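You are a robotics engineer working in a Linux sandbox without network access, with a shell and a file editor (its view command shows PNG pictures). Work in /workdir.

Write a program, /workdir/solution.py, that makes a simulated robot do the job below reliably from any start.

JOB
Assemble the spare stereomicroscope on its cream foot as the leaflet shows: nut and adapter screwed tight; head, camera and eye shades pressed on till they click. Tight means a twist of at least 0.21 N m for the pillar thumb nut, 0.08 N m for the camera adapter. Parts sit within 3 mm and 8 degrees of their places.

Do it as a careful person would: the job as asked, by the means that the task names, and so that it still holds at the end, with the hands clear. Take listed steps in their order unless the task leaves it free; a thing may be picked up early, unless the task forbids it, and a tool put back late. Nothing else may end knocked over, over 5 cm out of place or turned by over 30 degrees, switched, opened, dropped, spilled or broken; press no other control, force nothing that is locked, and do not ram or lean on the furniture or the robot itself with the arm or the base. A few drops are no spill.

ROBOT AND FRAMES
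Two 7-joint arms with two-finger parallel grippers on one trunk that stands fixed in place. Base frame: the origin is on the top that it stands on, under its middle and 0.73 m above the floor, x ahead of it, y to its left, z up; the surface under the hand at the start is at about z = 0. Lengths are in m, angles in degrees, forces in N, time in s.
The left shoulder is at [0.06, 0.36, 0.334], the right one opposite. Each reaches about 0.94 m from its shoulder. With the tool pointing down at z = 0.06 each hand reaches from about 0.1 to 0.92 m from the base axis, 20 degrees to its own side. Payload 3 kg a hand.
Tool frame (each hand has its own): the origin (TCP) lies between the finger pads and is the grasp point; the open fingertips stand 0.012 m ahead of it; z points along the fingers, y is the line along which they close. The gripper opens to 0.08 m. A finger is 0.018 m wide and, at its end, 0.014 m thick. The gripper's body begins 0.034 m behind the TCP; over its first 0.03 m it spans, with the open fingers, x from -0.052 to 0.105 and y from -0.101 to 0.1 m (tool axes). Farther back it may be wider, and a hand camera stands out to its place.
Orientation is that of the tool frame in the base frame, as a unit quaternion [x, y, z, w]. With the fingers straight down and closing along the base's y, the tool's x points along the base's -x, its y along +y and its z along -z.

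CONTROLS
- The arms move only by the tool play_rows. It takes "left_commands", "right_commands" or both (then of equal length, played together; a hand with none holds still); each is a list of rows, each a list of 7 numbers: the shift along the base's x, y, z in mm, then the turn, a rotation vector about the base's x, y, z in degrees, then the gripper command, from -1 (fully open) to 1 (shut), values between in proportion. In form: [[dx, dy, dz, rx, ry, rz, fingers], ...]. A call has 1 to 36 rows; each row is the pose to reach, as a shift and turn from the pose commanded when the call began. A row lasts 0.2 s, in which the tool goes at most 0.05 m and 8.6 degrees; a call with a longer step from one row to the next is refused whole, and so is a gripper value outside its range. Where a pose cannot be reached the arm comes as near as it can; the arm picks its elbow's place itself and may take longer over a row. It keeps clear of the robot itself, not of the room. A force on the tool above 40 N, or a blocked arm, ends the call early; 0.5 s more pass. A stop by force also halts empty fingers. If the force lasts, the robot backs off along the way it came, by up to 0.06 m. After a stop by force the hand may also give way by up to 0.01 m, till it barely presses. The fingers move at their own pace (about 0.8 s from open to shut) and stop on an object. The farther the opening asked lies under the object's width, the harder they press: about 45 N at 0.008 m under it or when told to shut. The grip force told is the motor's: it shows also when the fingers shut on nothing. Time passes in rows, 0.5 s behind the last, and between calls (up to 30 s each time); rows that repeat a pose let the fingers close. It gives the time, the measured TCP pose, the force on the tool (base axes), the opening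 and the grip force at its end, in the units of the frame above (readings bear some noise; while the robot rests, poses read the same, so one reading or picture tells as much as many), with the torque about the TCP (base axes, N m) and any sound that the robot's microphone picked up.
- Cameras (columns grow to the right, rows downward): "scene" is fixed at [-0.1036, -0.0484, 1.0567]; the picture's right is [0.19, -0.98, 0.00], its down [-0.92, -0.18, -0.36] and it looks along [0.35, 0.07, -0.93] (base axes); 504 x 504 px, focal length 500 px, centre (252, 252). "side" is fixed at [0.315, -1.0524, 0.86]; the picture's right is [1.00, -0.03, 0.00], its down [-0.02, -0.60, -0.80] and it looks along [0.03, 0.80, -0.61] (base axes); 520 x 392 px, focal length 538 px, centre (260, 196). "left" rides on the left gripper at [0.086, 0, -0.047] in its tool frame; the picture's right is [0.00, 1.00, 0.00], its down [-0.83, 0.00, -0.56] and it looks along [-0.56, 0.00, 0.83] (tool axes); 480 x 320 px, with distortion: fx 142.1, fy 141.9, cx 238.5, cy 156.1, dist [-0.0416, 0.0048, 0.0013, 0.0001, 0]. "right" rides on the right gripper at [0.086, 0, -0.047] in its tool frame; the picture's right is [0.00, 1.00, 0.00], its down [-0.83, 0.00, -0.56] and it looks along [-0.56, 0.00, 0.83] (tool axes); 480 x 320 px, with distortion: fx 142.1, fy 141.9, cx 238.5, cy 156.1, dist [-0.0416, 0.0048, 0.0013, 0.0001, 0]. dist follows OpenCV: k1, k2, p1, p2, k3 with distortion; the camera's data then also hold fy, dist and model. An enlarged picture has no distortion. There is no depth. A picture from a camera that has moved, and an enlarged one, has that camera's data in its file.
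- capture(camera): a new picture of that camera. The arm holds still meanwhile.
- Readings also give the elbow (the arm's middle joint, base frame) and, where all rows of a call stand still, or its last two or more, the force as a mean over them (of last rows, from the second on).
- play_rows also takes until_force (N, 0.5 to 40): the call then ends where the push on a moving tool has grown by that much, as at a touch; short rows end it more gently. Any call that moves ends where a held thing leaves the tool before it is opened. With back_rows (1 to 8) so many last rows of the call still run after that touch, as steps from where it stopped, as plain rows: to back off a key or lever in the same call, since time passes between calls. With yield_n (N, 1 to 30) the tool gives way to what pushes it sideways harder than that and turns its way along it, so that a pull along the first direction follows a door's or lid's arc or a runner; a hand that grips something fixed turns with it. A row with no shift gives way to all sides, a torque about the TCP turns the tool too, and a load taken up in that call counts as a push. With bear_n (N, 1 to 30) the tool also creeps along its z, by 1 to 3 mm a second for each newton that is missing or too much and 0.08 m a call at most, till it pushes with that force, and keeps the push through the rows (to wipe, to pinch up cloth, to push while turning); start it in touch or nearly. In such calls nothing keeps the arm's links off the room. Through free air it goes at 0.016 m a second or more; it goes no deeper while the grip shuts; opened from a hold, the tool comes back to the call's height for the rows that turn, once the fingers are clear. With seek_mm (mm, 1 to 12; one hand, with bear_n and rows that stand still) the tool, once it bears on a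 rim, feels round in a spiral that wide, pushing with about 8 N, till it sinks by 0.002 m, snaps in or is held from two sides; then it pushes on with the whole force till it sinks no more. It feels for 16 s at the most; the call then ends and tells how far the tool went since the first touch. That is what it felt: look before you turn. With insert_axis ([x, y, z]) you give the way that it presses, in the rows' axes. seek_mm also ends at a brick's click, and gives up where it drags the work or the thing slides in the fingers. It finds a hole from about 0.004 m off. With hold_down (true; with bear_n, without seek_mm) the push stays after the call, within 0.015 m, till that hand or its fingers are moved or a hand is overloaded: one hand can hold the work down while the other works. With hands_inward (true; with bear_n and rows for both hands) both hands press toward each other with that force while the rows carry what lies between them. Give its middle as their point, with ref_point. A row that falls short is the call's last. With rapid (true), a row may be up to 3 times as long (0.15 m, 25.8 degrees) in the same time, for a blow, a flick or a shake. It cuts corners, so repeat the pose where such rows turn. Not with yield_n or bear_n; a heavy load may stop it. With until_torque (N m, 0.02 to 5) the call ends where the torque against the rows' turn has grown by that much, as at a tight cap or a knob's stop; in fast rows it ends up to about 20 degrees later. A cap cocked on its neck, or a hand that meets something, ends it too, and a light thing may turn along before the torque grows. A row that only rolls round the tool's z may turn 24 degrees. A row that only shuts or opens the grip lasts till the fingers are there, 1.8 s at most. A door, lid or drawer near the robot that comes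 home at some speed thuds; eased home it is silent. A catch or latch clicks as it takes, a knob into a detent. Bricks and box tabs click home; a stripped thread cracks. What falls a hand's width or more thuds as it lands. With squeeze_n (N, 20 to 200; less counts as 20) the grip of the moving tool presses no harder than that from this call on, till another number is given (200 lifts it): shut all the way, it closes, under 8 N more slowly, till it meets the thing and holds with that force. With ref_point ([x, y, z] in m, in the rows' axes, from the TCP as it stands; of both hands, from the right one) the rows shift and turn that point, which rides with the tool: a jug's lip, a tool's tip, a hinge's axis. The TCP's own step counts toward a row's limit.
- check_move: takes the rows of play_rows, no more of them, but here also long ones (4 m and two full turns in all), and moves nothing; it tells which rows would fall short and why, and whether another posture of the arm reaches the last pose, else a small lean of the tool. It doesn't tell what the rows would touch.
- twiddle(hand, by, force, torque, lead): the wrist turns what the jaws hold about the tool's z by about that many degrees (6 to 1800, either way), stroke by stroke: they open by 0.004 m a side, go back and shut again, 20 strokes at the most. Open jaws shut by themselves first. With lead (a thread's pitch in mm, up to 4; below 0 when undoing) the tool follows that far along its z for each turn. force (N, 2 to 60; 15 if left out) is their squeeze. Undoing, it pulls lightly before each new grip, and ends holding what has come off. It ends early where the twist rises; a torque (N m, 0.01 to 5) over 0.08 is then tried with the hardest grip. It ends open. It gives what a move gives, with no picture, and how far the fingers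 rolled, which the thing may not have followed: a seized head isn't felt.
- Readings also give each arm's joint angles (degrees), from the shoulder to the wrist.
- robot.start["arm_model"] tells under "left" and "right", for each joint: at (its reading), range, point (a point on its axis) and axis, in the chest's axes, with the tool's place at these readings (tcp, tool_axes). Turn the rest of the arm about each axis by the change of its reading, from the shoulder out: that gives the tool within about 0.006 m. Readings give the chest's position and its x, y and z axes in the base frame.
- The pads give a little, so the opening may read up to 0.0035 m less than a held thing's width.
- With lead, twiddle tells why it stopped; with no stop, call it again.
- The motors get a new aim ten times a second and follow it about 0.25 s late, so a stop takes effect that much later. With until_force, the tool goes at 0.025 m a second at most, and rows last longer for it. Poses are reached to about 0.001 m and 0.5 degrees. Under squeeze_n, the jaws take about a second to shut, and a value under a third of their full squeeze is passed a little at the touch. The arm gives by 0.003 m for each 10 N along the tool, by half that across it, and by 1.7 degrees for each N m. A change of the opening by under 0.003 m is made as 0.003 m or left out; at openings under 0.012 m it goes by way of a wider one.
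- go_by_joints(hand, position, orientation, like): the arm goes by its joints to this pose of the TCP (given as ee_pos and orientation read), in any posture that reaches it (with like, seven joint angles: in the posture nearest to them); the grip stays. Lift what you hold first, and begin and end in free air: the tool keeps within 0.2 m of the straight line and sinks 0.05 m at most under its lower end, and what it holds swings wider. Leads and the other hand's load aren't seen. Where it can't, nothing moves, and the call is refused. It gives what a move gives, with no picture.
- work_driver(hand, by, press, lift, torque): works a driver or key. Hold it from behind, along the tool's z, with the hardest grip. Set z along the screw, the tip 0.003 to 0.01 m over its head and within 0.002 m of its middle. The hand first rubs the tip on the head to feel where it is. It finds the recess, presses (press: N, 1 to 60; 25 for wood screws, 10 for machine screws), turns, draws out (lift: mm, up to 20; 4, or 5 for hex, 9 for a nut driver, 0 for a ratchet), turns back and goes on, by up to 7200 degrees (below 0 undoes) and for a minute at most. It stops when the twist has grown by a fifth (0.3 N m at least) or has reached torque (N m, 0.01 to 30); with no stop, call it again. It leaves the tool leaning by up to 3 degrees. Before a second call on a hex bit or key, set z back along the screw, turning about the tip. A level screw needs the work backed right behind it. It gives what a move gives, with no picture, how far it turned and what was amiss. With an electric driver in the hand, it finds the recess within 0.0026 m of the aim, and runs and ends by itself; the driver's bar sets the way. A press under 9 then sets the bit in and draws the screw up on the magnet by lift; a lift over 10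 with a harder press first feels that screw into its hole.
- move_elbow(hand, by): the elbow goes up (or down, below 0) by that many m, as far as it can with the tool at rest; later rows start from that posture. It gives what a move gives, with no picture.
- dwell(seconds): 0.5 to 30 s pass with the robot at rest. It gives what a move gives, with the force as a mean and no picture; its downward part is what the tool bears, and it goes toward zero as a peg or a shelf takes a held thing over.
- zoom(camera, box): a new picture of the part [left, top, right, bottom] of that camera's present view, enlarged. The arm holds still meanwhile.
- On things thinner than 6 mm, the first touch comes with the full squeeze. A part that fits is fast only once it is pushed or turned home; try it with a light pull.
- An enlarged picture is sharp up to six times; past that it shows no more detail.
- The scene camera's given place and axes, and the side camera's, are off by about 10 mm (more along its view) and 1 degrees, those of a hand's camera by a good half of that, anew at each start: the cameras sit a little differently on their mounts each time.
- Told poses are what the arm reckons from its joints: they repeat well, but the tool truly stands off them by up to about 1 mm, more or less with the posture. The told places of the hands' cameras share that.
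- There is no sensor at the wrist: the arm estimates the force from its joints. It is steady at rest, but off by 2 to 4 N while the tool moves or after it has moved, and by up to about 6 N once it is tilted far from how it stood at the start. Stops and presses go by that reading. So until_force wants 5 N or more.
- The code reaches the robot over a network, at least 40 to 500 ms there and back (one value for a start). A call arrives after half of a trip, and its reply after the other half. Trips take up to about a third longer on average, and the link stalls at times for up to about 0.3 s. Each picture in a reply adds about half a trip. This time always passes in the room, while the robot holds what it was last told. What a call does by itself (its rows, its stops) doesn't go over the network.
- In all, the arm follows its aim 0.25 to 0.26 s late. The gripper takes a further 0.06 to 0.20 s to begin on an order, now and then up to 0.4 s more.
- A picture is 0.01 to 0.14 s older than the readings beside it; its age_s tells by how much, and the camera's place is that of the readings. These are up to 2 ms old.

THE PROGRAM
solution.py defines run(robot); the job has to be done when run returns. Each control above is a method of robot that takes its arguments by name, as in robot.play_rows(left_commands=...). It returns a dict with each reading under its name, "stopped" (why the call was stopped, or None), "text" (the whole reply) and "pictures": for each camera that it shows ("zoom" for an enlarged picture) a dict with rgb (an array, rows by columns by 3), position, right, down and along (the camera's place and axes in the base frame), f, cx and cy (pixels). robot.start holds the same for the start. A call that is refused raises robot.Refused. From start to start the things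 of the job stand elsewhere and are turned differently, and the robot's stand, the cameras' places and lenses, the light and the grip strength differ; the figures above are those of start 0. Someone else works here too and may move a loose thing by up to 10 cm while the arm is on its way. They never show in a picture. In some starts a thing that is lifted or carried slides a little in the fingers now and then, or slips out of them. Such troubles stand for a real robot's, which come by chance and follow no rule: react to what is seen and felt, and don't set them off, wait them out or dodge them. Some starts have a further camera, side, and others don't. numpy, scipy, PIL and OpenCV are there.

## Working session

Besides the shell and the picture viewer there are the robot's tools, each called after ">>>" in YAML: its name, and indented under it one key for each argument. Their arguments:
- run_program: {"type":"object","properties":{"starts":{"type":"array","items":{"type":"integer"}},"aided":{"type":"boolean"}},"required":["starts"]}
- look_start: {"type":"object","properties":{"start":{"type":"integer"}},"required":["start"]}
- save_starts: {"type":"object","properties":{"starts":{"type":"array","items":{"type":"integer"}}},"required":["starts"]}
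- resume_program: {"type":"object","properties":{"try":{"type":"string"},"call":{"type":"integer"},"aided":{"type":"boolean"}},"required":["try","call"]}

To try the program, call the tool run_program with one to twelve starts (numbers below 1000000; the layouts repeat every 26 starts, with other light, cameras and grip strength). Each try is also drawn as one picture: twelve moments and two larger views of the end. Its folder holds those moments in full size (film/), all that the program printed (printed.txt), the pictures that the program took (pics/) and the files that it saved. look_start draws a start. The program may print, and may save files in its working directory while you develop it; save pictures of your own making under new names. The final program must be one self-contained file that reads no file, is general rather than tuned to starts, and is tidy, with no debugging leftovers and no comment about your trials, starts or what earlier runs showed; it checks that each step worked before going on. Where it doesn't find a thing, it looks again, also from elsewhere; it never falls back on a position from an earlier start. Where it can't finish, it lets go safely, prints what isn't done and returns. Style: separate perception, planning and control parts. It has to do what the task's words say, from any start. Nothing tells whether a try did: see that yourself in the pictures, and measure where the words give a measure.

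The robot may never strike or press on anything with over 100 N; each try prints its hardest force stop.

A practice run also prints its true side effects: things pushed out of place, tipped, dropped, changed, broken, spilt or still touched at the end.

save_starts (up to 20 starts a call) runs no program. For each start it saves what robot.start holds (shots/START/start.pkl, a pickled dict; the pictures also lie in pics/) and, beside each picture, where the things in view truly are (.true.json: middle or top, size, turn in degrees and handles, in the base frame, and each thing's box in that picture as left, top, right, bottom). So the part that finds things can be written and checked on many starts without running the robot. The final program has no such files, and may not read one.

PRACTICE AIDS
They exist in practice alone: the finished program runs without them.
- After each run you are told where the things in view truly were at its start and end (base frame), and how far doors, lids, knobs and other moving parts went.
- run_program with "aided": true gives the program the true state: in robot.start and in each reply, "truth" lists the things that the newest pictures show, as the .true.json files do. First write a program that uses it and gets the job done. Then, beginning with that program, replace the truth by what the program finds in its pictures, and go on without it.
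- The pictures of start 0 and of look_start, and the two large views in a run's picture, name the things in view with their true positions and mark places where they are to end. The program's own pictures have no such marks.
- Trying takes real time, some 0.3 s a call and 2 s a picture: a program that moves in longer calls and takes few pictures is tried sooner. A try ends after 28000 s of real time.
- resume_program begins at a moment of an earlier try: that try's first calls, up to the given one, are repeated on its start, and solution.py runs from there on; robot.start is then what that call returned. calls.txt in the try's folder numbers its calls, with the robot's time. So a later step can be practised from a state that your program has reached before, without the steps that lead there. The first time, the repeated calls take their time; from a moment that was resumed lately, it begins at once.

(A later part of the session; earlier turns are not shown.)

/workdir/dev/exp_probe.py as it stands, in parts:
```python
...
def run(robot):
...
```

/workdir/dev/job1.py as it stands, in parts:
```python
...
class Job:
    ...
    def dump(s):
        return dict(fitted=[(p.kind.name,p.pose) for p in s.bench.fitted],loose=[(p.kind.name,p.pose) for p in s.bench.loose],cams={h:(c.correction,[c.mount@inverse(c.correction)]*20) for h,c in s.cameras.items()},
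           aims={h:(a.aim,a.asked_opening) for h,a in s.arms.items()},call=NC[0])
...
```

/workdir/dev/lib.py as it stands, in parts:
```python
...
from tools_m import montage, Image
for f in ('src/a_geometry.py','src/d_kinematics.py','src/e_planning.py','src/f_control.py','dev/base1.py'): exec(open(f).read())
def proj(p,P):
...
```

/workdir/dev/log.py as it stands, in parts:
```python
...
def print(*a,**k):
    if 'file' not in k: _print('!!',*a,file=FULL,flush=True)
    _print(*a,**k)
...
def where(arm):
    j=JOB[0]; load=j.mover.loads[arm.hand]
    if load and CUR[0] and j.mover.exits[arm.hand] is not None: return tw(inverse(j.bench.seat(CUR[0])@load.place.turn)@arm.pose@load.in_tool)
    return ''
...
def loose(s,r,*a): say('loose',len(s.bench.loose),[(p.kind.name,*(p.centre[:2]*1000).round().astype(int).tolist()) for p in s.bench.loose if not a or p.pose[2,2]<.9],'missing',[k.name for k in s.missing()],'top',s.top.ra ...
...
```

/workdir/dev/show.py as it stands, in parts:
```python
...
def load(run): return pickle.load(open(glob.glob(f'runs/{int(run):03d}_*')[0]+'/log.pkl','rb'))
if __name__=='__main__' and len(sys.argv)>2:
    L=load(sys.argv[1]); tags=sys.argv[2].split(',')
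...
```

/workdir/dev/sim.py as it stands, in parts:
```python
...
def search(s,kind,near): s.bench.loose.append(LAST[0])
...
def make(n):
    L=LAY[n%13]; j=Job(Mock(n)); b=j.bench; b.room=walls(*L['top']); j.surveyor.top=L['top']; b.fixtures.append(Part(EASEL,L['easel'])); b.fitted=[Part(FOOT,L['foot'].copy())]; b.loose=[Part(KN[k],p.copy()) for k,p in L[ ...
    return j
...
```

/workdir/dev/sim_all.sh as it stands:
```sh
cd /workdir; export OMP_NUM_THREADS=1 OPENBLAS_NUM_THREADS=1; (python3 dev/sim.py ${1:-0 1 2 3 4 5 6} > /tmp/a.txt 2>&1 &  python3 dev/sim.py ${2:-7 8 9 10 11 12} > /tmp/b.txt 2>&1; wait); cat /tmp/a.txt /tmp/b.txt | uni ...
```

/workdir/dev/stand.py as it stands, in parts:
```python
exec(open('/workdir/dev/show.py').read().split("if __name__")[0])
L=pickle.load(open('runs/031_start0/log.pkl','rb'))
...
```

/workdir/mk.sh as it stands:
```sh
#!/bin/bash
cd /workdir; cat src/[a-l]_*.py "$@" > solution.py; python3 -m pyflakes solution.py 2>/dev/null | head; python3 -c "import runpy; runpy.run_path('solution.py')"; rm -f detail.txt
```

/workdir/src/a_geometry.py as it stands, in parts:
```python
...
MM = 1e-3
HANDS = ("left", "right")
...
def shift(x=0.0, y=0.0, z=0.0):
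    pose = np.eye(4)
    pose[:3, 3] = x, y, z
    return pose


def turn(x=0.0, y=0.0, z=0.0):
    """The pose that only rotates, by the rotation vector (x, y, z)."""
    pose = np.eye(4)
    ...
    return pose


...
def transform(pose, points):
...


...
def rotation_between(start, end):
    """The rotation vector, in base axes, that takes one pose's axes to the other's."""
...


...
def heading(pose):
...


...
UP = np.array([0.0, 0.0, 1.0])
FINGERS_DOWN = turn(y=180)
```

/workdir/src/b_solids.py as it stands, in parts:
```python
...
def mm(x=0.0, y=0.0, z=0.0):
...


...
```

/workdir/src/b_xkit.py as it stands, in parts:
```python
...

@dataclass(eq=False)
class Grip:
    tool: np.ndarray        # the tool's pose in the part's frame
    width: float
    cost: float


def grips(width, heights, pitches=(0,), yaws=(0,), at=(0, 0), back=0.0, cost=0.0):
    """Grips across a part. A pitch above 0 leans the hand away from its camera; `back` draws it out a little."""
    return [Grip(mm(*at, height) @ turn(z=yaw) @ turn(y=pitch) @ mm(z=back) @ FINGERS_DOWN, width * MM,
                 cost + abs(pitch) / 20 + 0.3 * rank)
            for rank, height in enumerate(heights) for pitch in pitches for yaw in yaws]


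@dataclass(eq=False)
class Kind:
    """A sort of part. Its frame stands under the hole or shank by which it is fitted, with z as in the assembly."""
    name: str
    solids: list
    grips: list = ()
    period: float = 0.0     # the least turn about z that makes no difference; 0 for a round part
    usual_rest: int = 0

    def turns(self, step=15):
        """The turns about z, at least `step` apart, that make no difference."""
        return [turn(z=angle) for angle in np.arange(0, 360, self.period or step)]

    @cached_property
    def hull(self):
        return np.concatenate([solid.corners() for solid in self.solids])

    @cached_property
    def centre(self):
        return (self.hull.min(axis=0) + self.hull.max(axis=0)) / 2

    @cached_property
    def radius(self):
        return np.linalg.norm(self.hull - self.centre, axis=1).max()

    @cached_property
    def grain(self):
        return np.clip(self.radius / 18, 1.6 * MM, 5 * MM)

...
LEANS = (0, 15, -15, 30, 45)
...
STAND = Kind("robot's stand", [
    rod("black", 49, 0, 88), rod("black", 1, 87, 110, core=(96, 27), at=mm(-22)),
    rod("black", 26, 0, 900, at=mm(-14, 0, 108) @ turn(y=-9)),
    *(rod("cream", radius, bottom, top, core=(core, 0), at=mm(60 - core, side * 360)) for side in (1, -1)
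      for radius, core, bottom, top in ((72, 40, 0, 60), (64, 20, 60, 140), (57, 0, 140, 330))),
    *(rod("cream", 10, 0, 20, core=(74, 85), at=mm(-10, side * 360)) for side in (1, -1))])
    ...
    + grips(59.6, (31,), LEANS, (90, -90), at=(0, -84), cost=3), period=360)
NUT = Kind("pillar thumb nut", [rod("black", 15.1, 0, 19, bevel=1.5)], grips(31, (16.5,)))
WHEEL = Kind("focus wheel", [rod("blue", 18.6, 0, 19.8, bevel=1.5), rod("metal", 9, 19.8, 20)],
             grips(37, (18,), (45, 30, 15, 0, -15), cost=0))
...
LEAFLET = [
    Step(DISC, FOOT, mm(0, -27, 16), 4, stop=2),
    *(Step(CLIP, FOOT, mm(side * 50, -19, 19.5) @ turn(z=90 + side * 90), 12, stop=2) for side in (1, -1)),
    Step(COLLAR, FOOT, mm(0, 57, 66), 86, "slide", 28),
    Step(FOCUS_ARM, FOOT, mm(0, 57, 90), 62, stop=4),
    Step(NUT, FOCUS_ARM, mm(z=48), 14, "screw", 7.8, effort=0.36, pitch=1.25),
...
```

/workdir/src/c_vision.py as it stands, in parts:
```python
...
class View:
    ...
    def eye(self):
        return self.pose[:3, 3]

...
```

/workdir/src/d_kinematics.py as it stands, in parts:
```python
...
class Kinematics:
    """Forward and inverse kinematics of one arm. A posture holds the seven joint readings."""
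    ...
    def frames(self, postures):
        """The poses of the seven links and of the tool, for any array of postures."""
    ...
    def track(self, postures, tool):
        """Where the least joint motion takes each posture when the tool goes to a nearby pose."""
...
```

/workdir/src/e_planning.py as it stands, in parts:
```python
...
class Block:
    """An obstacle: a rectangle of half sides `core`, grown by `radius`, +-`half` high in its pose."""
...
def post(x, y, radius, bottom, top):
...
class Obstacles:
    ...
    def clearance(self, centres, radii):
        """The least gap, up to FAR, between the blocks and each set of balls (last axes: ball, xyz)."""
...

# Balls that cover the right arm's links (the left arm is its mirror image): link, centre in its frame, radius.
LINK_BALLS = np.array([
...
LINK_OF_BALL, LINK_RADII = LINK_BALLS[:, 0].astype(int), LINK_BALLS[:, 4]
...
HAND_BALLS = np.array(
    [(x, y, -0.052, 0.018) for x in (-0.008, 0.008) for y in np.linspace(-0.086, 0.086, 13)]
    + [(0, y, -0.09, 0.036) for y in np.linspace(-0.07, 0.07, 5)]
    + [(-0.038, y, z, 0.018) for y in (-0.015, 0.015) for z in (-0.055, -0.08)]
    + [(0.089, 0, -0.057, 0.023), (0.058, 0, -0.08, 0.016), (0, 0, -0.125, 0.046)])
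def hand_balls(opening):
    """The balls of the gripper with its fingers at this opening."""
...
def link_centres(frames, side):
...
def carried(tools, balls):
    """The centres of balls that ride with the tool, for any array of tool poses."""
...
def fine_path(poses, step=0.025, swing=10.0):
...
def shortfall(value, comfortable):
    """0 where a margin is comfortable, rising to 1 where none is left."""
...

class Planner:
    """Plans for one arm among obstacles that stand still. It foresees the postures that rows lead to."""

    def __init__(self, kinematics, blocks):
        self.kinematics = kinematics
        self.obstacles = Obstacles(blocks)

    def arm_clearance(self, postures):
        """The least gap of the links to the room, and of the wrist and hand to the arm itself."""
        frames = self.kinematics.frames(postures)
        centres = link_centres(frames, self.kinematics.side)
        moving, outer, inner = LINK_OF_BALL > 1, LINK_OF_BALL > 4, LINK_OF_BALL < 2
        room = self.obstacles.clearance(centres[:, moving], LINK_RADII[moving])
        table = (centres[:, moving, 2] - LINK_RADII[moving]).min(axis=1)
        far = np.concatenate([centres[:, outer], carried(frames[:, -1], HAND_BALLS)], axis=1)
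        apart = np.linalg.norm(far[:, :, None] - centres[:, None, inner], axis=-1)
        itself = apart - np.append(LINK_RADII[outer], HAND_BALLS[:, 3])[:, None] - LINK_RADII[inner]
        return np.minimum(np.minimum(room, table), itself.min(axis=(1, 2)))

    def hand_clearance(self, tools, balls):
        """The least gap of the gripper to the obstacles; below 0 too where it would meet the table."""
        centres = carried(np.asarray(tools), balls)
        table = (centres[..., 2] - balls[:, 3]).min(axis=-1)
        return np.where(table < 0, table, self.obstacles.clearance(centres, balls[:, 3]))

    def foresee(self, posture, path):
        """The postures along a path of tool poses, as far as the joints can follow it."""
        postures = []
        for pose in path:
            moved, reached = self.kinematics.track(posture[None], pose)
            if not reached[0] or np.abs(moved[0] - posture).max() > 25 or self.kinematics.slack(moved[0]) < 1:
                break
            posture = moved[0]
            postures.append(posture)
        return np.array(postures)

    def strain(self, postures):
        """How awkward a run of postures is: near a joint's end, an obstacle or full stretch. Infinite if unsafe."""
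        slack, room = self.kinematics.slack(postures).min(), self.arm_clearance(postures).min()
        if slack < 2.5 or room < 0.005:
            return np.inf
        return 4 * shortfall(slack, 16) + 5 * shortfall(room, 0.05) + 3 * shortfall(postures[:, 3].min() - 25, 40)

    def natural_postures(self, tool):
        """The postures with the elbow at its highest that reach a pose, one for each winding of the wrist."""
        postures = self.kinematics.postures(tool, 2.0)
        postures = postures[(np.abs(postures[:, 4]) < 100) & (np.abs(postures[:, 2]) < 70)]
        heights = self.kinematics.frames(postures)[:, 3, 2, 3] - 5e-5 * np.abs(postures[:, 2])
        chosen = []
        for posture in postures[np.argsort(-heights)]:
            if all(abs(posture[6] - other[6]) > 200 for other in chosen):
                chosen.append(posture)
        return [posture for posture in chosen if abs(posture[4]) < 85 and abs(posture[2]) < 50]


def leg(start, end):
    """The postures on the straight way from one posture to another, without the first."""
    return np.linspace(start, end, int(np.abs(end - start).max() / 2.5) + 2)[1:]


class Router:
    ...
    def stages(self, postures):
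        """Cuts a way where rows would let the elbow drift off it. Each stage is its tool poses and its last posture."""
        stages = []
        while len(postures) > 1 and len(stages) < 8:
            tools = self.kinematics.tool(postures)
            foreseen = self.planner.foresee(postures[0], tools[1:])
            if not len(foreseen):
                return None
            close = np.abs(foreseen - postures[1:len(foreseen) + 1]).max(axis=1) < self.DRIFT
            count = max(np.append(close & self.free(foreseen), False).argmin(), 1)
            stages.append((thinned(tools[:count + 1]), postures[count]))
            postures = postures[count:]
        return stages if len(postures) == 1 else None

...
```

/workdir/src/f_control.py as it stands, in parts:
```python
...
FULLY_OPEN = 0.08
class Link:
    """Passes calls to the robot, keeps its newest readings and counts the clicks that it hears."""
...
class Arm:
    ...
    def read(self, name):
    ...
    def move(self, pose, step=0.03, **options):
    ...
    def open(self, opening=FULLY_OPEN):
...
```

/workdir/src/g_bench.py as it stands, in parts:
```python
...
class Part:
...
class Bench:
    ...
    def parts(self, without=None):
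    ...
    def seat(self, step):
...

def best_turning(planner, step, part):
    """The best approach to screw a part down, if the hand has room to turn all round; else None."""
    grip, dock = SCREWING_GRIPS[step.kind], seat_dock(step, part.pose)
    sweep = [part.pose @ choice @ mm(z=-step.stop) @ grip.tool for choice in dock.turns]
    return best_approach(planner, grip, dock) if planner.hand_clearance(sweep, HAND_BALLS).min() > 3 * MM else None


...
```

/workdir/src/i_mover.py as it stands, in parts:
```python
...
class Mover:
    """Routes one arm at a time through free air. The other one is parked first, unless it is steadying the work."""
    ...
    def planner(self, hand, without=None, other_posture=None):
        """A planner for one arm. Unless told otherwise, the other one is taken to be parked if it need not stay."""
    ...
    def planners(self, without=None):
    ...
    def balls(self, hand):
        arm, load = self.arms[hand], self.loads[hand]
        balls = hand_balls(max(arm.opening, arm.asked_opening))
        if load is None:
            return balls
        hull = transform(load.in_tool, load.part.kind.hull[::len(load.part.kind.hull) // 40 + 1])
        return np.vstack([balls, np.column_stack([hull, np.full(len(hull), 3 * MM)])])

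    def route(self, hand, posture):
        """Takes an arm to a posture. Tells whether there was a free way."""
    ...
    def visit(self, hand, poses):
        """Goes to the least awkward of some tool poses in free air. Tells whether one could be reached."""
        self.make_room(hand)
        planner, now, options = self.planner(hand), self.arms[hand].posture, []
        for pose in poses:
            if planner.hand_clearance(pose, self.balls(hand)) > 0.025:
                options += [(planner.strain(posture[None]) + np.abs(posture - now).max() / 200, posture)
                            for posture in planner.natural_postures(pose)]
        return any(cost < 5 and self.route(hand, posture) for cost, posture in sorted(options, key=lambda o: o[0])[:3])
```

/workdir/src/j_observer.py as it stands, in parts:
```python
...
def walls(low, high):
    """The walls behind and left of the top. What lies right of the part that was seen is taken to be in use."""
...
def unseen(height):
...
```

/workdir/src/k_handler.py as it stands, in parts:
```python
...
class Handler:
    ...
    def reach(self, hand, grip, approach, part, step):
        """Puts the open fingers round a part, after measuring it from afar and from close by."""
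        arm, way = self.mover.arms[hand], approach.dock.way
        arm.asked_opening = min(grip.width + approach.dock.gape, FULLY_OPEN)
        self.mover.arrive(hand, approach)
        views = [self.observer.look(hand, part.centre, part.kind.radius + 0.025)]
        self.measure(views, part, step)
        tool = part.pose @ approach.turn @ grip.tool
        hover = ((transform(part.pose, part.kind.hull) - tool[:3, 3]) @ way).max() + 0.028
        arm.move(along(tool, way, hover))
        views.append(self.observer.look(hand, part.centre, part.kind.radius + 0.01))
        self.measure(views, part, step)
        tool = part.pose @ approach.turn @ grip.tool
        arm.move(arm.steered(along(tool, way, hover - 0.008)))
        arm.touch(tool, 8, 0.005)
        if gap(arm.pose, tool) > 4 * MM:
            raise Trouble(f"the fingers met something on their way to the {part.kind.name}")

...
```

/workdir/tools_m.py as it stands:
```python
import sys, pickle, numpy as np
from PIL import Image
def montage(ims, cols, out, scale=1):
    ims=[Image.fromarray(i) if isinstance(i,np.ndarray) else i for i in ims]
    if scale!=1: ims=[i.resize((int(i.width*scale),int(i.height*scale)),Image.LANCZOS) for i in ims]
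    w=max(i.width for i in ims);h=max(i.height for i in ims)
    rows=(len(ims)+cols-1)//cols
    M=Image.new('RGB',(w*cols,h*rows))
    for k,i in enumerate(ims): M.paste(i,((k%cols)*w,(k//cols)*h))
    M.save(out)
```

```bash
cd /workdir && cat > dev/t_probe.py <<'E'
exec(open('/workdir/dev/show.py').read().split("if __name__")[0])
import re
P=pickle.load(open('runs/032_start1/probe.pkl','rb')); st=pickle.load(open('shots/1/start.pkl','rb'))
K={h:Kinematics(h,st) for h in HANDS}
print(Counter(re.sub(r'[\d.]+','N',re.sub(r'row [\d, ]+\(','(',p['text']))[:150] for p in P).most_common(12))
stand=Part(STAND,np.eye(4)); B=stand.blocks
groups=dict(foot=B[:1],bracket=B[1:2],pole=B[2:3],Lbase=B[3:5]+B[9:10],L1=B[5:6],Rbase=B[6:8]+B[10:11],R1=B[8:9])
O={k:Obstacles(v) for k,v in groups.items()}
for o in O.values(): o.FAR=.2
for p in P:
    m=re.search(r'\(row (\d+): ([^;]*);',p['text'])
    k=K[p['hand']]; pl=Planner(k,B)
    path=fine_path([p['aim'],p['path'][0]])[1:]; n0=len(path)-1; Q=pl.foresee(p['q'],path+p['path'][1:])
    i=int(m[1])-1 if m else len(p['path'])-1
    if (m and ('body' not in m[2] and 'itself' not in m[2] or i==0)) or len(Q)<=n0+i: continue
    q=Q[n0+i]; T=p['path'][i]; hb=hand_balls(.05); fr=k.frames(q); C=link_centres(fr,k.side)
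    d={}
    for g,o in O.items():
        d['hand-'+g]=o.clearance(carried(T,hb),hb[:,3]); sel=LINK_OF_BALL>3; d['arm-'+g]=o.clearance(C[sel],LINK_RADII[sel])
    best=sorted(d.items(),key=lambda x:x[1])[:2]
    p['res']=(p['hand'][0],'STOP' if m else 'ok',[(a,round(float(b)*1000)) for a,b in best],(T[:3,3]*1000).round(), m[2][:40] if m else '')
R=[p['res'] for p in P if 'res' in p]
by={}
for r in R: by.setdefault((r[0],r[2][0][0]),{'STOP':[],'ok':[]})[r[1]].append(r[2][0][1])
for k in sorted(by): print(k,'STOP',sorted(by[k]['STOP']),'ok',sorted(by[k]['ok'])[:14])
E
python3 dev/t_probe.py
```

```text
[('every row is in reach', 191), ("right hand would fall short: (row N: the arm would meet the robot's body; short by N m and N degrees; no clear posture reaches the last pose from here", 85), ("right hand would fall short: (row N: the arm would meet the robot's body; short by N m and N degrees; another posture of the arm reaches the last pose", 24), ('right hand would fall short: (row N: joint N at its end (N is at the shoulder); short by N m and N degrees; no clear posture reaches the last pose fro', 16), ('left hand would fall short: (row N: joint N, N at its end (N is at the shoulder); short by N m and N degrees; no clear posture reaches the last pose f', 14), ('right hand would fall short: (row N: the arm would meet the other arm; short by N m and N degrees; no clear posture reaches the last pose from here)', 13), ("left hand would fall short: (row N: the arm would meet the robot's body; short by N m and N degrees; no clear posture reaches the last pose from here;", 13), ('right hand would fall short: (row N: joint N at its end (N is at the shoulder); short by N m and N degrees; another posture of the arm reaches the las', 11), ('left hand would fall short: (row N: joint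 N at its end (N is at the shoulder); short by N m and N degrees; no clear posture reaches the last pose from', 11), ('right hand would fall short: (row N: joint N, N at its end (N is at the shoulder); short by N m and N degrees; another posture of the arm reaches the ', 9), ('right hand would fall short: (row N: joint N, N at its end (N is at the shoulder); short by N m and N degrees; no clear posture reaches the last pose ', 9), ('right hand would fall short: (row N: the arm is stretched; short by N m and N degrees; no clear posture reaches the last pose from here)', 9)]
('l', 'arm-L1') STOP [19] ok [19, 34, 68, 84, 92, 92, 98, 123]
('l', 'hand-Lbase') STOP [] ok [47, 53, 57, 64, 69, 71, 79, 85, 92, 93, 103, 111, 112, 112]
('l', 'hand-bracket') STOP [] ok [-7, 4, 41, 79, 96]
('l', 'hand-foot') STOP [-5] ok []
('r', 'arm-L1') STOP [-28, -6, -5, -1, 4, 5, 16, 25, 29] ok [27, 39, 60, 67, 83, 86]
('r', 'arm-R1') STOP [] ok [60, 69, 74, 82, 85, 107]
('r', 'arm-bracket') STOP [8] ok [-11, 5, 24]
('r', 'arm-pole') STOP [-48, 4, 19, 24, 29] ok [-30, -28, -24, -16, -7, -7, -1, 1, 2, 5, 24]
('r', 'hand-Lbase') STOP [22, 24, 26, 28, 29, 29, 29, 30, 31, 31, 31, 32, 33, 33, 33, 35, 36] ok [30, 32, 34, 36, 37, 38, 38, 39, 39, 43, 44, 50, 51, 52]
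('r', 'hand-Rbase') STOP [32] ok [51, 57, 62, 63, 65, 76, 79, 86, 87, 101, 110, 111, 118, 120]
('r', 'hand-bracket') STOP [-36, -36, -34, -31, -29, -10] ok [-31, -26, -25, -24, -20, -18, -14, -12, -12, -10, -7, -6, -5, -4]
('r', 'hand-foot') STOP [-27] ok []
```

```bash
cd /workdir && cat > dev/t_probe2.py <<'E'
exec(open('/workdir/dev/t_probe.py').read().split("for p in P:")[0].replace('print(Counter','(Counter'))
base=Obstacles(groups['Lbase']+groups['L1']+groups['Rbase']+groups['R1']); base.FAR=.2
pole=Obstacles(B[:3]); pole.FAR=.2
hb=hand_balls(.05); n=len(HAND_BALLS)
rows=[]
for p in P:
    m=re.search(r'\(row (\d+): ([^;]*);',p['text'])
    k=K[p['hand']]; pl=Planner(k,B)
    path=fine_path([p['aim'],p['path'][0]])[1:]; n0=len(path)-1; Q=pl.foresee(p['q'],path+p['path'][1:])
    last=int(m[1])-1 if m else len(p['path'])
    for i in range(min(last+1,len(p['path']),len(Q)-n0)):
        if i==last and ('body' not in m[2] or i==0): continue
        q=Q[n0+i]; T=p['path'][i]; fr=k.frames(q); C=link_centres(fr,k.side); H=carried(T,hb)
        c=lambda o,s:float(o.clearance(H[s],hb[s,3]))*1000
        sel=LINK_OF_BALL>3
        rows.append((i==last,c(base,slice(n,None)),c(base,slice(0,n-3)),c(base,slice(n-3,n-1)),float(base.clearance(C[sel],LINK_RADII[sel]))*1000,min(c(pole,slice(None)),float(pole.clearance(C[sel],LINK_RADII[sel]))*1000),float(pl.arm_clearance(q[None])[0])*1000,*T[:3,3]*1000,*q))
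R=np.array(rows); np.set_printoptions(precision=0)
print('stop finger body camera arm pole armclear xyz q')
print(R[R[:,0]==1][np.argsort(R[R[:,0]==1][:,8])])
ok=R[R[:,0]==0]
for j,name in enumerate(('finger','body','camera','arm')): print(name,np.sort(ok[:,1+j])[:16])
E
python3 dev/t_probe2.py
```

```text
stop finger body camera arm pole armclear xyz q
[[   1.   59.   32.   91.   99.  155.   60.  154. -205.   44.   47.    8.  -10.  171.   56.   47.   -0.]
 [   1.  130.  154.  149.  200.  -36.   20.   86. -107.   34.   69.   18.    4.  152.   20.   53.    7.]
 [   1.  172.  163.  200.  192.  -36.   12.   82.  -59.   28.   71.   16.    8.  155.   30.   36. -167.]
 [   1.  168.  151.  200.  200.  -10.   39.   80.  -58.   39.   69.   19.    2.  150.   42.   52.   11.]
 [   1.  189.  137.  200.  111.   -5.   38.   58.  -29.   54.   51.   31.   29.  130.    7.   63.   25.]
 [   1.  194.  161.  200.  127.  -29.   -6.   92.  -24.   31.   59.   16.   22.  156.  -57.   24.  -17.]
 [   1.  198.  161.  200.  140.  -31.   22.  122.  -21.   38.   76.   13.    2.  163.   -6.    4.   91.]
 [   1.  200.  200.  200.  122.  -34.   -8.  115.    8.   25.  106.   23.  -19.  164.    4.  -18. -149.]
 [   1.  200.  162.  200.  106.  -27.  -11.  123.   26.   25.   76.   26.    7.  136.  -20.   49.   -7.]
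 [   1.  196.  180.  200.  185.  -48.  -48.  117.   60.   24.   62.   27.   25.  154.   34.  -16.  -43.]
 [   1.   81.   33.  139.   72.   78.   60.  106.  150.   53.   74.   32.    6.  117.   21.   56.   28.]
 [   1.   62.   31.  103.   86.    4.    4.   95.  160.   28.   81.   29.    4.  131.   -6.   20.   89.]
 [   1.   68.   29.   86.   73.   58.   58.   92.  161.   42.   79.   30.    5.  124.   14.   37. -144.]
 [   1.   75.   31.  135.   88.   29.   29.  120.  170.   64.   77.   25.    6.  130.   -6.   25. -103.]
 [   1.   78.   31.  142.   73.   73.   60.  141.  174.   53.   76.   31.    4.  118.    7.   44.   22.]
 [   1.   77.   72.   32.   79.   24.   24.  112.  175.   47.   79.   28.    5.  128.   -5.   23. -171.]
 [   1.   71.   30.  139.   83.   55.   55.  147.  186.   55.   76.   29.    5.  126.   -5.   26. -105.]
 [   1.   48.   23.  134.   64.   19.   19.   95.  186.   42.   85.   30.    2.  126.   -2.   24.   45.]
 [   1.   51.   29.   56.   63.   30.   30.  110.  189.   40.   83.   31.    2.  125.   -2.   24. -147.]
 [   1.   74.   33.  127.   90.   77.   60.  175.  193.   52.   80.   30.   -1.  123.    2.   27. -141.]
 [   1.  100.   32.  134.  -28.  155.  -28.  219.  200.   41.   82.   58.   -5.   73.   -8.   93.  -14.]
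 [   1.   77.   32.  141.   64.  118.   60.  193.  204.   35.   74.   39.    2.  107.    3.   49.   12.]
 [   1.   99.   47.  137.   -5.   63.   -5.  206.  213.   23.   91.   41.  -10.  108.  -33.   44.  -48.]
 [   1.   77.   35.  137.   60.  133.   60.  206.  213.   38.   73.   40.    2.  105.    5.   50.   15.]
 [   1.   74.   31.  130.   88.  110.   60.  205.  221.   58.   77.   33.   -1.  116.    1.   31. -150.]
 [   1.   67.   36.   83.   62.  174.   60.  180.  226.   66.   63.   41.   10.  100.   19.   61.   39.]
 [   1.   40.   22.  121.   35.   75.   35.  140.  231.   29.   79.   37.    3.  115.   -4.   28.    1.]
 [   1.   64.   27.  102.   92.    8.    8.  203.  234.   31.  100.   42.  -21.  127.    3.  -13. -153.]
 [   1.   62.   29.  139.   66.  114.   60.  194.  238.   37.   73.   38.    4.  112.   -5.   31. -114.]
 [   1.   75.   28.  139.   30.  167.   30.  230.  255.   50.   73.   45.    3.   91.   -6.   58.   -8.]
 [   1.   59.   69.   31.   65.  163.   60.  181.  259.   32.   62.   44.   13.  102.   31.   43.   57.]
 [   1.   72.   29.  132.   25.  181.   25.  241.  271.   38.   72.   50.    2.   85.   -3.   60.   -1.]
 [   1.   36.   34.   26.   38.  200.   38.  182.  288.   32.   63.   54.   13.   83.   17.   62.   47.]
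 [   1.   53.   24.  133.   24.  200.   24.  222.  301.   30.   71.   68.    3.   53.    9.   87. -159.]
 [   1.   88.   33.  142.   72.  106.   16.  273.  321.   46.   94.   50.  -22.  104.   -5.    3. -140.]
 [   1.   38.   34.  124.   29.  194.   29.  176.  325.   39.   64.   51.   14.   89.   28.   45. -112.]
 [   1.   56.   28.   64.   -1.  194.   -1.  230.  332.   48.   74.   60.    1.   65.    5.   69.   21.]
 [   1.   68.   31.  130.   -6.  152.   -6.  211.  335.   31.   79.   52.   -1.   85.    1.   43.  -80.]
 [   1.   61.   24.   72.    5.  172.    5.  243.  340.   29.   76.   55.   -1.   80.    1.   45.   18.]
 [   1.   73.   32.  124.   16.  189.   16.  261.  346.   49.   72.   54.    3.   77.   -3.   48.   -5.]
 [   1.  122.  104.   31.    4.  194.    4.  265.  372.   43.   74.   61.    1.   66.   -1.   53.   79.]
 [   1.   65.   20.  114.   19.  200.   19.  255.  388.   34.  -11.   12.   25.  171.  -79.   49.    4.]]
finger [38. 44. 45. 45. 48. 51. 53. 53. 54. 55. 56. 56. 59. 59. 59. 60.]
body [27. 29. 30. 30. 31. 31. 32. 32. 33. 34. 35. 35. 35. 35. 35. 36.]
camera [32. 34. 34. 38. 38. 39. 39. 40. 41. 42. 45. 46. 46. 46. 46. 46.]
arm [-31. -26. -21. -21. -20. -15. -14. -13. -10.  -7.  -7.  -4.  -2.  -2.   0.   0.]
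```

```bash
cd /workdir && cat dev/ed.py && python3 - <<'E'
exec(open('dev/ed.py').read())
s=open('src/e_planning.py').read()
a=s.index('class Planner:'); b=s.index('def leg(')
s=s[:a]+'''class Planner:
    """Plans for one arm among obstacles that stand still. It foresees the postures that rows lead to."""

    def __init__(self, kinematics, blocks):
        self.kinematics = kinematics
        self.obstacles, self.hand_obstacles = Obstacles(blocks), Obstacles(blocks + BERTHS)

    def arm_clearance(self, postures):
        """The least gap of the links to the room, and of the wrist and hand to the arm itself."""
        frames = self.kinematics.frames(postures)
        centres = link_centres(frames, self.kinematics.side)
        moving, outer, inner = LINK_OF_BALL > 1, LINK_OF_BALL > 4, LINK_OF_BALL < 2
        room = self.obstacles.clearance(centres[:, moving], LINK_RADII[moving])
        table = (centres[:, moving, 2] - LINK_RADII[moving]).min(axis=1)
        far = np.concatenate([centres[:, outer], carried(frames[:, -1], HAND_BALLS)], axis=1)
        apart = np.linalg.norm(far[:, :, None] - centres[:, None, inner], axis=-1)
        itself = apart - np.append(LINK_RADII[outer], HAND_BALLS[:, 3])[:, None] - LINK_RADII[inner]
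        return np.minimum(np.minimum(room, table), itself.min(axis=(1, 2)) - 0.015)

    def hand_clearance(self, tools, balls):
        """The least gap of the gripper to the obstacles; below 0 too where it would meet the table."""
        centres = carried(np.asarray(tools), balls)
        table = (centres[..., 2] - balls[:, 3]).min(axis=-1)
        return np.where(table < 0, table, self.hand_obstacles.clearance(centres, balls[:, 3]))

    def foresee(self, postures, path):
        """The run of postures along a path of tool poses from each posture, and how far the joints can follow it."""
        runs, counts = np.repeat(postures[:, None], len(path), axis=1), np.zeros(len(postures), int)
        for index, pose in enumerate(path):
            moved, reached = self.kinematics.track(postures, pose)
            counts += ((counts == index) & reached & (np.abs(moved - postures).max(axis=1) < 25)
                       & (self.kinematics.slack(moved) > 1))
            if counts.max() <= index:
                break
            postures = runs[:, index] = np.where(counts[:, None] > index, moved, postures)
        return runs, counts

    def strain(self, runs):
        """How awkward each run of postures is: near a joint's end, an obstacle or full stretch. Infinite if unsafe."""
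        slack = self.kinematics.slack(runs).min(axis=1)
        room = self.arm_clearance(runs.reshape(-1, 7)).reshape(len(runs), -1).min(axis=1)
        strain = 4 * shortfall(slack, 16) + 5 * shortfall(room, 0.05) + 3 * shortfall(runs[..., 3].min(axis=1) - 25, 40)
        return np.where((slack > 2.5) & (room > 0.005), strain, np.inf)

    def best_run(self, path):
        """The cost of the least awkward run of postures along a path of tool poses, and that run."""
        postures = self.kinematics.postures(path[0], 2.0)
        postures = postures[self.kinematics.slack(postures) > 2.5]
        if not len(postures):
            return np.inf, None
        elbows = self.kinematics.frames(postures)[:, 3, 2, 3]
        oddness = 20 * (elbows.max() - elbows) + ((postures[:, 2::2] / (70, 130, 200)) ** 2).sum(axis=1)
        chosen = []
        for index in np.argsort(oddness)[:np.count_nonzero(oddness < 8)]:
            if len(chosen) < 10 and (np.abs(postures[chosen] - postures[index]).max(axis=1) > 15).all():
                chosen.append(index)
        if not chosen:
            return np.inf, None
        runs, counts = self.foresee(postures[chosen], path)
        costs = np.where(counts == len(path), self.strain(runs) + oddness[chosen], np.inf)
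        return float(costs.min()), runs[costs.argmin()]


'''+s[b:]
s=s.replace('''            foreseen = self.planner.foresee(postures[0], tools[1:])
            if not len(foreseen):
                return None
''','''            (foreseen,), (count,) = self.planner.foresee(postures[:1], tools[1:])
            if not count:
                return None
            foreseen = foreseen[:count]
''').replace("postures[1:len(foreseen) + 1]","postures[1:count + 1]")
s=s.replace('''# Balls that cover the right arm's''','''# Room round the arms' bases that the robot keeps its hands out of.
BERTHS = [replace(block, radius=block.radius + 0.031) for side in (1, -1)
          for block in (Block(mm(20, side * 360, 40), (0.04, 0), 0.072, 0.04), post(0.06, side * 0.36, 0.064, 0, 0.2),
                        Block(mm(-10, side * 360, 25), (0.074, 0.085), 0.01, 0.025))]

# Balls that cover the right arm's''')
open('src/e_planning.py','w').write(s)

s=open('src/g_bench.py').read()
a=s.index('@dataclass\nclass Dock'); b=s.index('def best_turning')
s=s[:a]+'''@dataclass
class Dock:
    """A place where a part is taken or left: its pose, the turns that make no difference, and the straight way out."""
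    pose: np.ndarray
    turns: list
    way: np.ndarray
    length: float
    gape: float             # how much wider than the part the fingers are there
    depth: float = 0.0      # how near to the pose the hand goes
    hull: np.ndarray = None     # points on a part that may as well be drawn out along the fingers

    def ways(self, tool, obstacles):
        """The ways out for a tool pose, each with its cost."""
        if abs(tool[:3, 1] @ self.way) < 0.3:
            yield 0.0, self.way
        if self.hull is not None and -0.98 < tool[2, 2] < -0.4:
            swept = self.hull - np.linspace(0.01, self.length, 8)[:, None, None] * tool[:3, 2]
            if obstacles.clearance(swept, 0.0).min() > 4 * MM:
                yield 1.0, -tool[:3, 2]


def table_dock(part):
    return Dock(part.pose, part.kind.turns(), UP, 0.1, 14 * MM, hull=transform(part.pose, part.kind.outline))


def seat_dock(step, seat):
    return Dock(seat, step.kind.turns(), seat[:3, 2], step.entry * MM + 0.06, 10 * MM,
                step.stop * MM if step.action == "slide" else 0.0)


@dataclass
class Approach:
    """How one arm comes to a dock with a certain grip."""
    cost: float
    dock: Dock
    turn: np.ndarray        # the one chosen of the dock's turns
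    way: np.ndarray
    posture: np.ndarray     # at the far end of the way
    inner: np.ndarray       # and at the dock


@dataclass
class Transfer:
    cost: float
    hand: str
    grip: Grip
    pick: Approach
    place: Approach


def along(pose, way, length):
    return shift(*way * length) @ pose


def best_approach(planner, grip, dock):
    """The least awkward way to bring a grip to a dock, or None."""
    balls = hand_balls(min(grip.width + dock.gape, FULLY_OPEN))
    body, fingers = balls[:len(HAND_BALLS)], balls[len(HAND_BALLS):]
    options = []
    for choice in dock.turns:
        tool = dock.pose @ choice @ grip.tool
        if tool[2, 2] > 0.3 or planner.hand_clearance(along(tool, dock.way, dock.depth), balls) < 0.2 * MM:
            continue
        for cost, way in dock.ways(tool, planner.obstacles):
            path = [along(tool, way, length) for length in np.linspace(dock.length, dock.depth, 7)]
            body_room = planner.hand_clearance(path, body).min()
            finger_room = planner.hand_clearance(path[:-1] + [along(path[-1], way, 5 * MM)], fingers).min()
            if body_room > 3 * MM and finger_room > 1.5 * MM:
                cost += 4 * shortfall(body_room, 0.025) + 3 * shortfall(finger_room, 0.008)
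                options.append((cost, choice, way, path))
    best = None
    for crowding, choice, way, path in sorted(options, key=lambda option: option[0]):
        if best and crowding > best.cost - 0.5:
            break
        strain, postures = planner.best_run(path)
        if crowding + strain < (best.cost if best else np.inf):
            best = Approach(crowding + strain, dock, choice, way, postures[0], postures[-1])
    return best


'''+s[b:]
open('src/g_bench.py','w').write(s)

s=open('src/b_xkit.py').read()
s=s.replace('''    @cached_property
    def centre(self):''','''    @cached_property
    def outline(self):
        """A few of the hull's points, spread over it."""
        corners = self.hull[ConvexHull(self.hull).vertices]
        return corners[::len(corners) // 40 + 1]

    @cached_property
    def centre(self):''')
s=s.replace('grips(31, (16.5,)))\nWHEEL','grips(31, (16.5,), LEANS))\nWHEEL')
open('src/b_xkit.py','w').write(s)

s=open('src/i_mover.py').read()
s=s.replace("load.part.kind.hull[::len(load.part.kind.hull) // 40 + 1]","load.part.kind.outline")
s=s.replace('''                options += [(planner.strain(posture[None]) + np.abs(posture - now).max() / 200, posture)
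                            for posture in planner.natural_postures(pose)]
''','''                cost, postures = planner.best_run([pose])
                options += [(cost + np.abs(postures[0] - now).max() / 200, postures[0])] if cost < 6 else []
''').replace("return any(cost < 5 and self.route(hand, posture) for cost, posture in","return any(self.route(hand, posture) for _, posture in")
open('src/i_mover.py','w').write(s)
s=open('src/k_handler.py').read()
s=s.replace("approach.dock.way","approach.way")
open('src/k_handler.py','w').write(s)
E
bash dev/sim_all.sh
```

```text
def sub(f,a,b):
    f='/workdir/'+f; s=open(f).read(); assert s.count(a)==1,(f,a[:60],s.count(a)); open(f,'w').write(s.replace(a,b))
def between(f,a,b,new):
    f='/workdir/'+f; s=open(f).read(); assert s.count(a)==1,(f,a[:60],s.count(a)); i=s.index(a); j=s.index(b,i+len(a)) if b else len(s); open(f,'w').write(s[:i]+new+s[j:])
0 stageR2 stageL1 stageR3 stop R3 focusL1 pillaR1 focusR2 focusL3 lightL0 zoom L3 zoom L1 binocL0 camerL5 HOLDR1/38/90 camerR1 eyepiL0 eyepiL1 eye sL1 eye sL2 resets 61 rows 2126 10 s
stage disc: no hand can get at the stage disc
1 FAIL:stage disc stageR2 stageR2 stop L4 focusR2 pillaR2 focusR2 focusR2 lightL0 zoom L2 zoom L2 binocL0 camerR7 HOLDL2/-38/90 camerR3 eyepiL0 eyepiR0 eye sR1 eye sL2 resets 77 rows 2007 15 s
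2 stageR2 stageL2 stageL12 stop R4 focusL2 pillaL1 focusL2 focusL3 lightL1 zoom L2 zoom R2 binocL1 camerR6 HOLDR2/38/90 camerL0 eyepiL1 eyepiR1 eye sR1 eye sR1 resets 79 rows 2042 15 s
focus wheel: no hand can get at the focus wheel
3 stageR1 stageR2 stageL4 stop R4 focusL1 pillaR0 focusL2 FAIL:focus wheel lightL0 zoom L3 zoom R1 binocL1 camerL5 HOLDL2/-38/90 camerR7 eyepiL1 eyepiL2 eye sR1 eye sL2 resets 67 rows 2184 14 s
camera adapter: no hand can get at the camera adapter
eyepiece: no hand can get at the eyepiece
4 stageL1 stageR1 stageL1 stop R3 focusR4 pillaR6 focusL5 focusR4 lightR1 zoom L1 zoom L8 binocL2 FAIL:camera adapter camerR0 eyepiL0 FAIL:eyepiece eye sR2 eye sR2 resets 56 rows 1834 17 s
focus wheel: no hand can get at the focus wheel
binocular head: no hand can get at the binocular head
eye shade: no hand can get at the eye shade
5 stageR7 stageL1 stageL2 stop L3 focusR1 pillaR0 focusL2 FAIL:focus wheel lightL3 zoom L0 zoom R1 FAIL:binocular head camerR5 HOLDR2/38/90 camerL0 eyepiL2 eyepiR3 eye sL0 FAIL:eye shade resets 56 rows 1681 13 s
binocular head: no hand can get at the binocular head
camera adapter: the left arm has no free way
6 stageR1 stageR2 stageR1 stop L3 focusR1 pillaR0 focusR3 focusR5 lightL0 zoom L3 zoom R0 FAIL:binocular head camerL13 camerL18 camerL23 FAIL:camera adapter camerL0 eyepiL1 eyepiR0 eye sL0 eye sR0 resets 60 rows 1854 17 s
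stage disc: no hand can get at the stage disc
stage clip: no hand can get at the stage clip
7 FAIL:stage disc stageR7 FAIL:stage clip stop R4 focusL1 pillaL0 focusL1 focusL4 lightL1 zoom L1 zoom L4 binocR5 camerL5 HOLDL1/-38/90 camerL0 eyepiR0 eyepiR0 eye sR1 eye sR1 resets 56 rows 1809 12 s
camera adapter: no hand can get at the camera adapter
8 stageR4 stageL2 stageR2 stop R4 focusR1 pillaR1 focusL1 focusR4 lightR0 zoom L0 zoom L6 binocL0 FAIL:camera adapter camerL0 eyepiL0 eyepiR2 eye sL1 eye sL4 resets 63 rows 2039 15 s
stage clip: no hand can get at the stage clip
9 stageR2 stageL6 FAIL:stage clip stop R4 focusL1 pillaL1 focusR1 focusR1 lightL3 zoom L0 zoom R9 binocL1 camerL6 HOLDL1/-38/90 camerL3 eyepiL1 eyepiR2 eye sR1 eye sR0 resets 78 rows 2018 12 s
10 stageL2 stageL2 stageR2 stop R4 focusR1 pillaL0 focusR3 focusR2 lightR1 zoom L0 zoom L0 binocL1 camerR10 HOLDL4/-38/90 camerL3 eyepiL1 eyepiL4 eye sR1 eye sR5 resets 71 rows 2022 15 s
eye shade: no hand can get at the eye shade
11 stageR1 stageR3 stageR5r stageR5 stop R4 focusL1 pillaR0 focusR1 focusR3 lightR0 zoom L3 zoom L1 binocR1 camerL6 HOLDL2/-38/90 camerL1 eyepiL0 eyepiL3 eye sR1 FAIL:eye shade resets 75 rows 2430 20 s
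12 stageL2 stageR2 stageR5 stop L4 focusR2 pillaR2 focusL4 focusL2 lightR1 zoom L0 zoom L1 binocL1 camerR7 HOLDR1/38/90 camerL3 eyepiR0 eyepiR2 eye sR0 eye sR0 resets 71 rows 2168 13 s
```

```bash
cd /workdir && cat > dev/why.py <<'E'
__name__='x'; exec(open('/workdir/dev/sim.py').read())
def why(planner,grip,dock,C):
    balls=hand_balls(min(grip.width+dock.gape,FULLY_OPEN)); body,fingers=balls[:len(HAND_BALLS)],balls[len(HAND_BALLS):]
    for choice in dock.turns:
        tool=dock.pose@choice@grip.tool
        if tool[2,2]>.3: continue
        for c,way in dock.ways(tool,planner.obstacles):
            path=[along(tool,way,l) for l in np.linspace(dock.length,dock.depth,7)]
            if planner.hand_clearance(path[-1],fingers)<.0002 or planner.hand_clearance(path[:-1]+[along(path[-1],way,.005)],fingers).min()<.0015: C['finger']+=1; continue
            if planner.hand_clearance(path,body).min()<.003: C['body']+=1; continue
            Q=planner.kinematics.postures(path[0])
            if not len(Q): C['noIK']+=1; continue
            cost,run=planner.best_run(path)
            if cost<np.inf: C['OK']+=1; continue
            runs,counts=planner.foresee(Q,path); ok=counts==7
            C['follow' if not ok.any() else 'odd' if np.isfinite(planner.strain(runs[ok])).any() else 'slack' if planner.kinematics.slack(runs[ok]).min(1).max()<2.5 else 'arm']+=1
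for a in sys.argv[1:]:
    n,i=map(int,a.split(':')); step=LEAFLET[i]; j=make(n); b=j.bench
    for st_ in LEAFLET[:i]:
        if st_.kind is not step.kind: b.loose.remove(next(p for p in b.loose if p.kind is st_.kind))
        b.fitted.append(Part(st_.kind,b.seat(st_)))
    for part in [p for p in b.loose if p.kind is step.kind]:
        r=[]
        for h,pl in j.mover.planners(part).items():
            C=Counter()
            for g in step.kind.grips: why(pl,g,table_dock(part),C)
            r.append((h[0],dict(C)))
        if not any('OK' in c for _,c in r):
            near=sorted((round(np.linalg.norm((p.centre-part.centre)[:2])*1000),p.kind.name) for p in b.parts(part) if p.kind is not STAND)[:3]
            print(n,step.kind.name,(part.centre[:2]*1000).round(),round(heading(part.pose)),r,near)
        else: print(n,step.kind.name,(part.centre[:2]*1000).round(),'pickable',[h for h,c in r if 'OK' in c])
E
export OMP_NUM_THREADS=1; python3 dev/why.py 1:0 3:6 4:12 4:14 5:6 5:11 5:16 6:11 6:12 7:0 7:1 8:12 9:1 11:16
```

```text
1 stage disc [134. 243.] 0 [('l', {'finger': 334, 'body': 80}), ('r', {'finger': 334, 'body': 80})] [(106, 'focus wheel'), (115, 'stage clip'), (202, 'eyepiece')]
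3 focus wheel [167. 299.] 0 [('l', {'finger': 170, 'body': 34}), ('r', {'finger': 170, 'body': 34})] [(245, 'stage clip'), (267, 'stage disc'), (273, 'focus wheel')]
3 focus wheel [437. 341.] pickable ['l', 'r']
4 camera adapter [420. -80.] pickable ['r']
4 eyepiece [ 413. -288.] pickable ['l', 'r']
4 eyepiece [ 138. -255.] 0 [('l', {'finger': 172, 'body': 38}), ('r', {'finger': 172, 'body': 38})] [(208, 'focus wheel'), (226, 'eye shade'), (237, 'pillar thumb nut')]
5 focus wheel [393. 171.] pickable ['l', 'r']
5 focus wheel [  6. 228.] 0 [('l', {'finger': 207}), ('r', {'finger': 207})] [(211, 'camera adapter'), (296, 'eye shade'), (336, 'eyepiece')]
5 binocular head [ 442. -268.] -83 [('l', {'body': 2}), ('r', {'body': 2})] [(107, 'camera'), (195, 'eye shade'), (209, 'eyepiece')]
5 eye shade [ 254. -214.] pickable ['l', 'r']
5 eye shade [104. -51.] 0 [('l', {'body': 117, 'finger': 73, 'arm': 7}), ('r', {'body': 117, 'finger': 73, 'arm': 4, 'slack': 1, 'follow': 1, 'noIK': 1})] [(185, 'eyepiece'), (212, 'eyepiece'), (220, 'binocular head')]
6 binocular head [ 332. -100.] -87 [('l', {'finger': 2}), ('r', {'finger': 2})] [(75, 'eyepiece'), (110, 'eye shade'), (119, 'eyepiece')]
6 camera adapter [  52. -108.] pickable ['l']
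7 stage disc [121. 472.] 0 [('l', {'finger': 384, 'body': 24}), ('r', {'finger': 384, 'body': 24})] [(133, 'stage clip'), (213, 'binocular head'), (223, 'stage clip')]
7 stage clip [174. 350.] -162 [('l', {'body': 30, 'finger': 60}), ('r', {'body': 30, 'finger': 60})] [(103, 'binocular head'), (103, 'stage clip'), (147, 'focus wheel')]
7 stage clip [146. 251.] pickable ['r']
8 camera adapter [92.  5.] 11 [('l', {'finger': 52, 'body': 8}), ('r', {'finger': 52, 'body': 8})] [(109, 'eye shade'), (234, 'binocular head'), (242, 'light ring')]
9 stage clip [209. 321.] -24 [('l', {'body': 62, 'finger': 32}), ('r', {'body': 62, 'finger': 32})] [(145, 'focus wheel'), (236, 'focus arm'), (261, 'stage clip')]
9 stage clip [101.  83.] pickable ['l', 'r']
11 eye shade [ 393. -508.] pickable ['r']
11 eye shade [ 105. -240.] 0 [('l', {'finger': 197, 'body': 9}), ('r', {'finger': 197, 'body': 9})] [(222, 'eyepiece'), (248, 'stage clip'), (261, 'binocular head')]
```

```bash
cd /workdir && cat > dev/exp_probe.py <<'E'


import pickle
def run(robot):
    link=Link(robot); bench=Bench(); m=Mover(link,bench); out=[]
    for arm in m.arms.values(): arm.move(shift(-0.04,0,0.14)@arm.aim)
    bench.room=[unseen(0.1)]+walls((0,-1),(0.72,0.6))
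    rng=np.random.default_rng(1)
    for hand,by in (('right',0.36),('left',0.36),('left',-0.36)):
        arm=m.arms[hand]; side=np.sign(by)
        for az in (-110,-85,-60,-30,0,30,60):
            a=az*side
            for lean,spin in ((45,0),(45,180),(70,0),(20,90),(45,90)):
                d=np.array([np.cos(np.radians(a)),np.sin(np.radians(a)),0]); heading_=np.clip(az,-60,30)*side
                R=turn(z=heading_)@turn(y=lean)@FINGERS_DOWN@turn(z=spin)
                high=shift(*(np.array([.06,by,.17])+d*.2+[.04,0,0]))@R
                if not m.visit(hand,[high,shift(.05,0,0)@high]): continue
                for k in range(3):
                    a2=a+rng.uniform(-12,12); d=np.array([np.cos(np.radians(a2)),np.sin(np.radians(a2)),0]); z=rng.uniform(0.016,0.04)
                    Rk=turn(z=rng.uniform(-15,15))@R
                    path=[shift(*(np.array([.06,by,z])+d*r))@Rk for r in np.arange(0.21,0.06,-0.005)]
                    rows=[[*(q-arm.aim)[:3,3]/MM,*rotation_between(arm.aim,q),-1] for q in path]
                    rep=robot.check_move(**{hand+'_commands':np.round(rows,3).tolist()})
                    out.append(dict(hand=hand,q=arm.posture,aim=arm.aim,path=path,text=rep['text'],open=arm.opening))
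            arm.open(0.08 if az%60 else 0.03)
    pickle.dump(out,open('probe.pkl','wb')); print(len(out))
E
./mk.sh dev/exp_probe.py
```

```text
(no output)
```

>>> run_program:
  starts: [1]

```text
start 1: the program ran to its end; ended at 395 s after 279 calls; force stops 0; side effects: none; picture: runs/033_start1/film.png
truly, at the start (base frame, m): microscope foot middle [0.378, -0.018, 0.076], turned -89.0 degrees; stage disc middle [0.135, 0.245, 0.005], turned -140.0 degrees; stage clip middle [0.249, 0.254, 0.009], turned 64.0 degrees; stage clip middle [0.299, 0.114, 0.009], turned 109.0 degrees; stop collar middle [0.236, -0.037, 0.012], turned 179.0 degrees; focus arm middle [0.387, 0.225, 0.024], turned -90.0 degrees; blue focus wheel middle [0.508, 0.268, 0.01], turned -113.0 degrees; blue focus wheel middle [0.221, 0.183, 0.01], turned -138.0 degrees; yellow-banded light ring middle [0.177, -0.131, 0.018], turned -89.0 degrees; zoom objective middle [0.126, 0.029, 0.044], turned -41.0 degrees; ribbed zoom ring middle [0.173, -0.231, 0.01], turned 178.0 degrees; eyepiece middle [0.425, 0.147, 0.025], turned 179.0 degrees; eyepiece middle [0.211, 0.058, 0.025], turned 3.0 degrees; pillar thumb nut middle [0.305, 0.407, 0.01], turned 12.0 degrees; binocular head middle [0.341, -0.173, 0.035], turned -104.0 degrees; camera adapter middle [0.449, -0.269, 0.015], turned 171.0 degrees
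truly, at the end (base frame, m): microscope foot middle [0.378, -0.018, 0.076], turned -89.0 degrees; stage disc middle [0.135, 0.245, 0.005], turned -140.0 degrees; stage clip middle [0.249, 0.254, 0.009], turned 64.0 degrees; stage clip middle [0.299, 0.114, 0.009], turned 109.0 degrees; stop collar middle [0.236, -0.037, 0.012], turned 179.0 degrees; focus arm middle [0.387, 0.225, 0.024], turned -90.0 degrees; blue focus wheel middle [0.508, 0.268, 0.01], turned -113.0 degrees; blue focus wheel middle [0.221, 0.183, 0.01], turned -138.0 degrees; yellow-banded light ring middle [0.177, -0.131, 0.018], turned -89.0 degrees; zoom objective middle [0.126, 0.029, 0.044], turned -41.0 degrees; ribbed zoom ring middle [0.173, -0.231, 0.01], turned 178.0 degrees; eyepiece middle [0.425, 0.147, 0.025], turned 179.0 degrees; eyepiece middle [0.211, 0.058, 0.025], turned 3.0 degrees; pillar thumb nut middle [0.305, 0.407, 0.01], turned 12.0 degrees; binocular head middle [0.341, -0.173, 0.035], turned -104.0 degrees; camera adapter middle [0.449, -0.269, 0.015], turned 171.0 degrees
132
```

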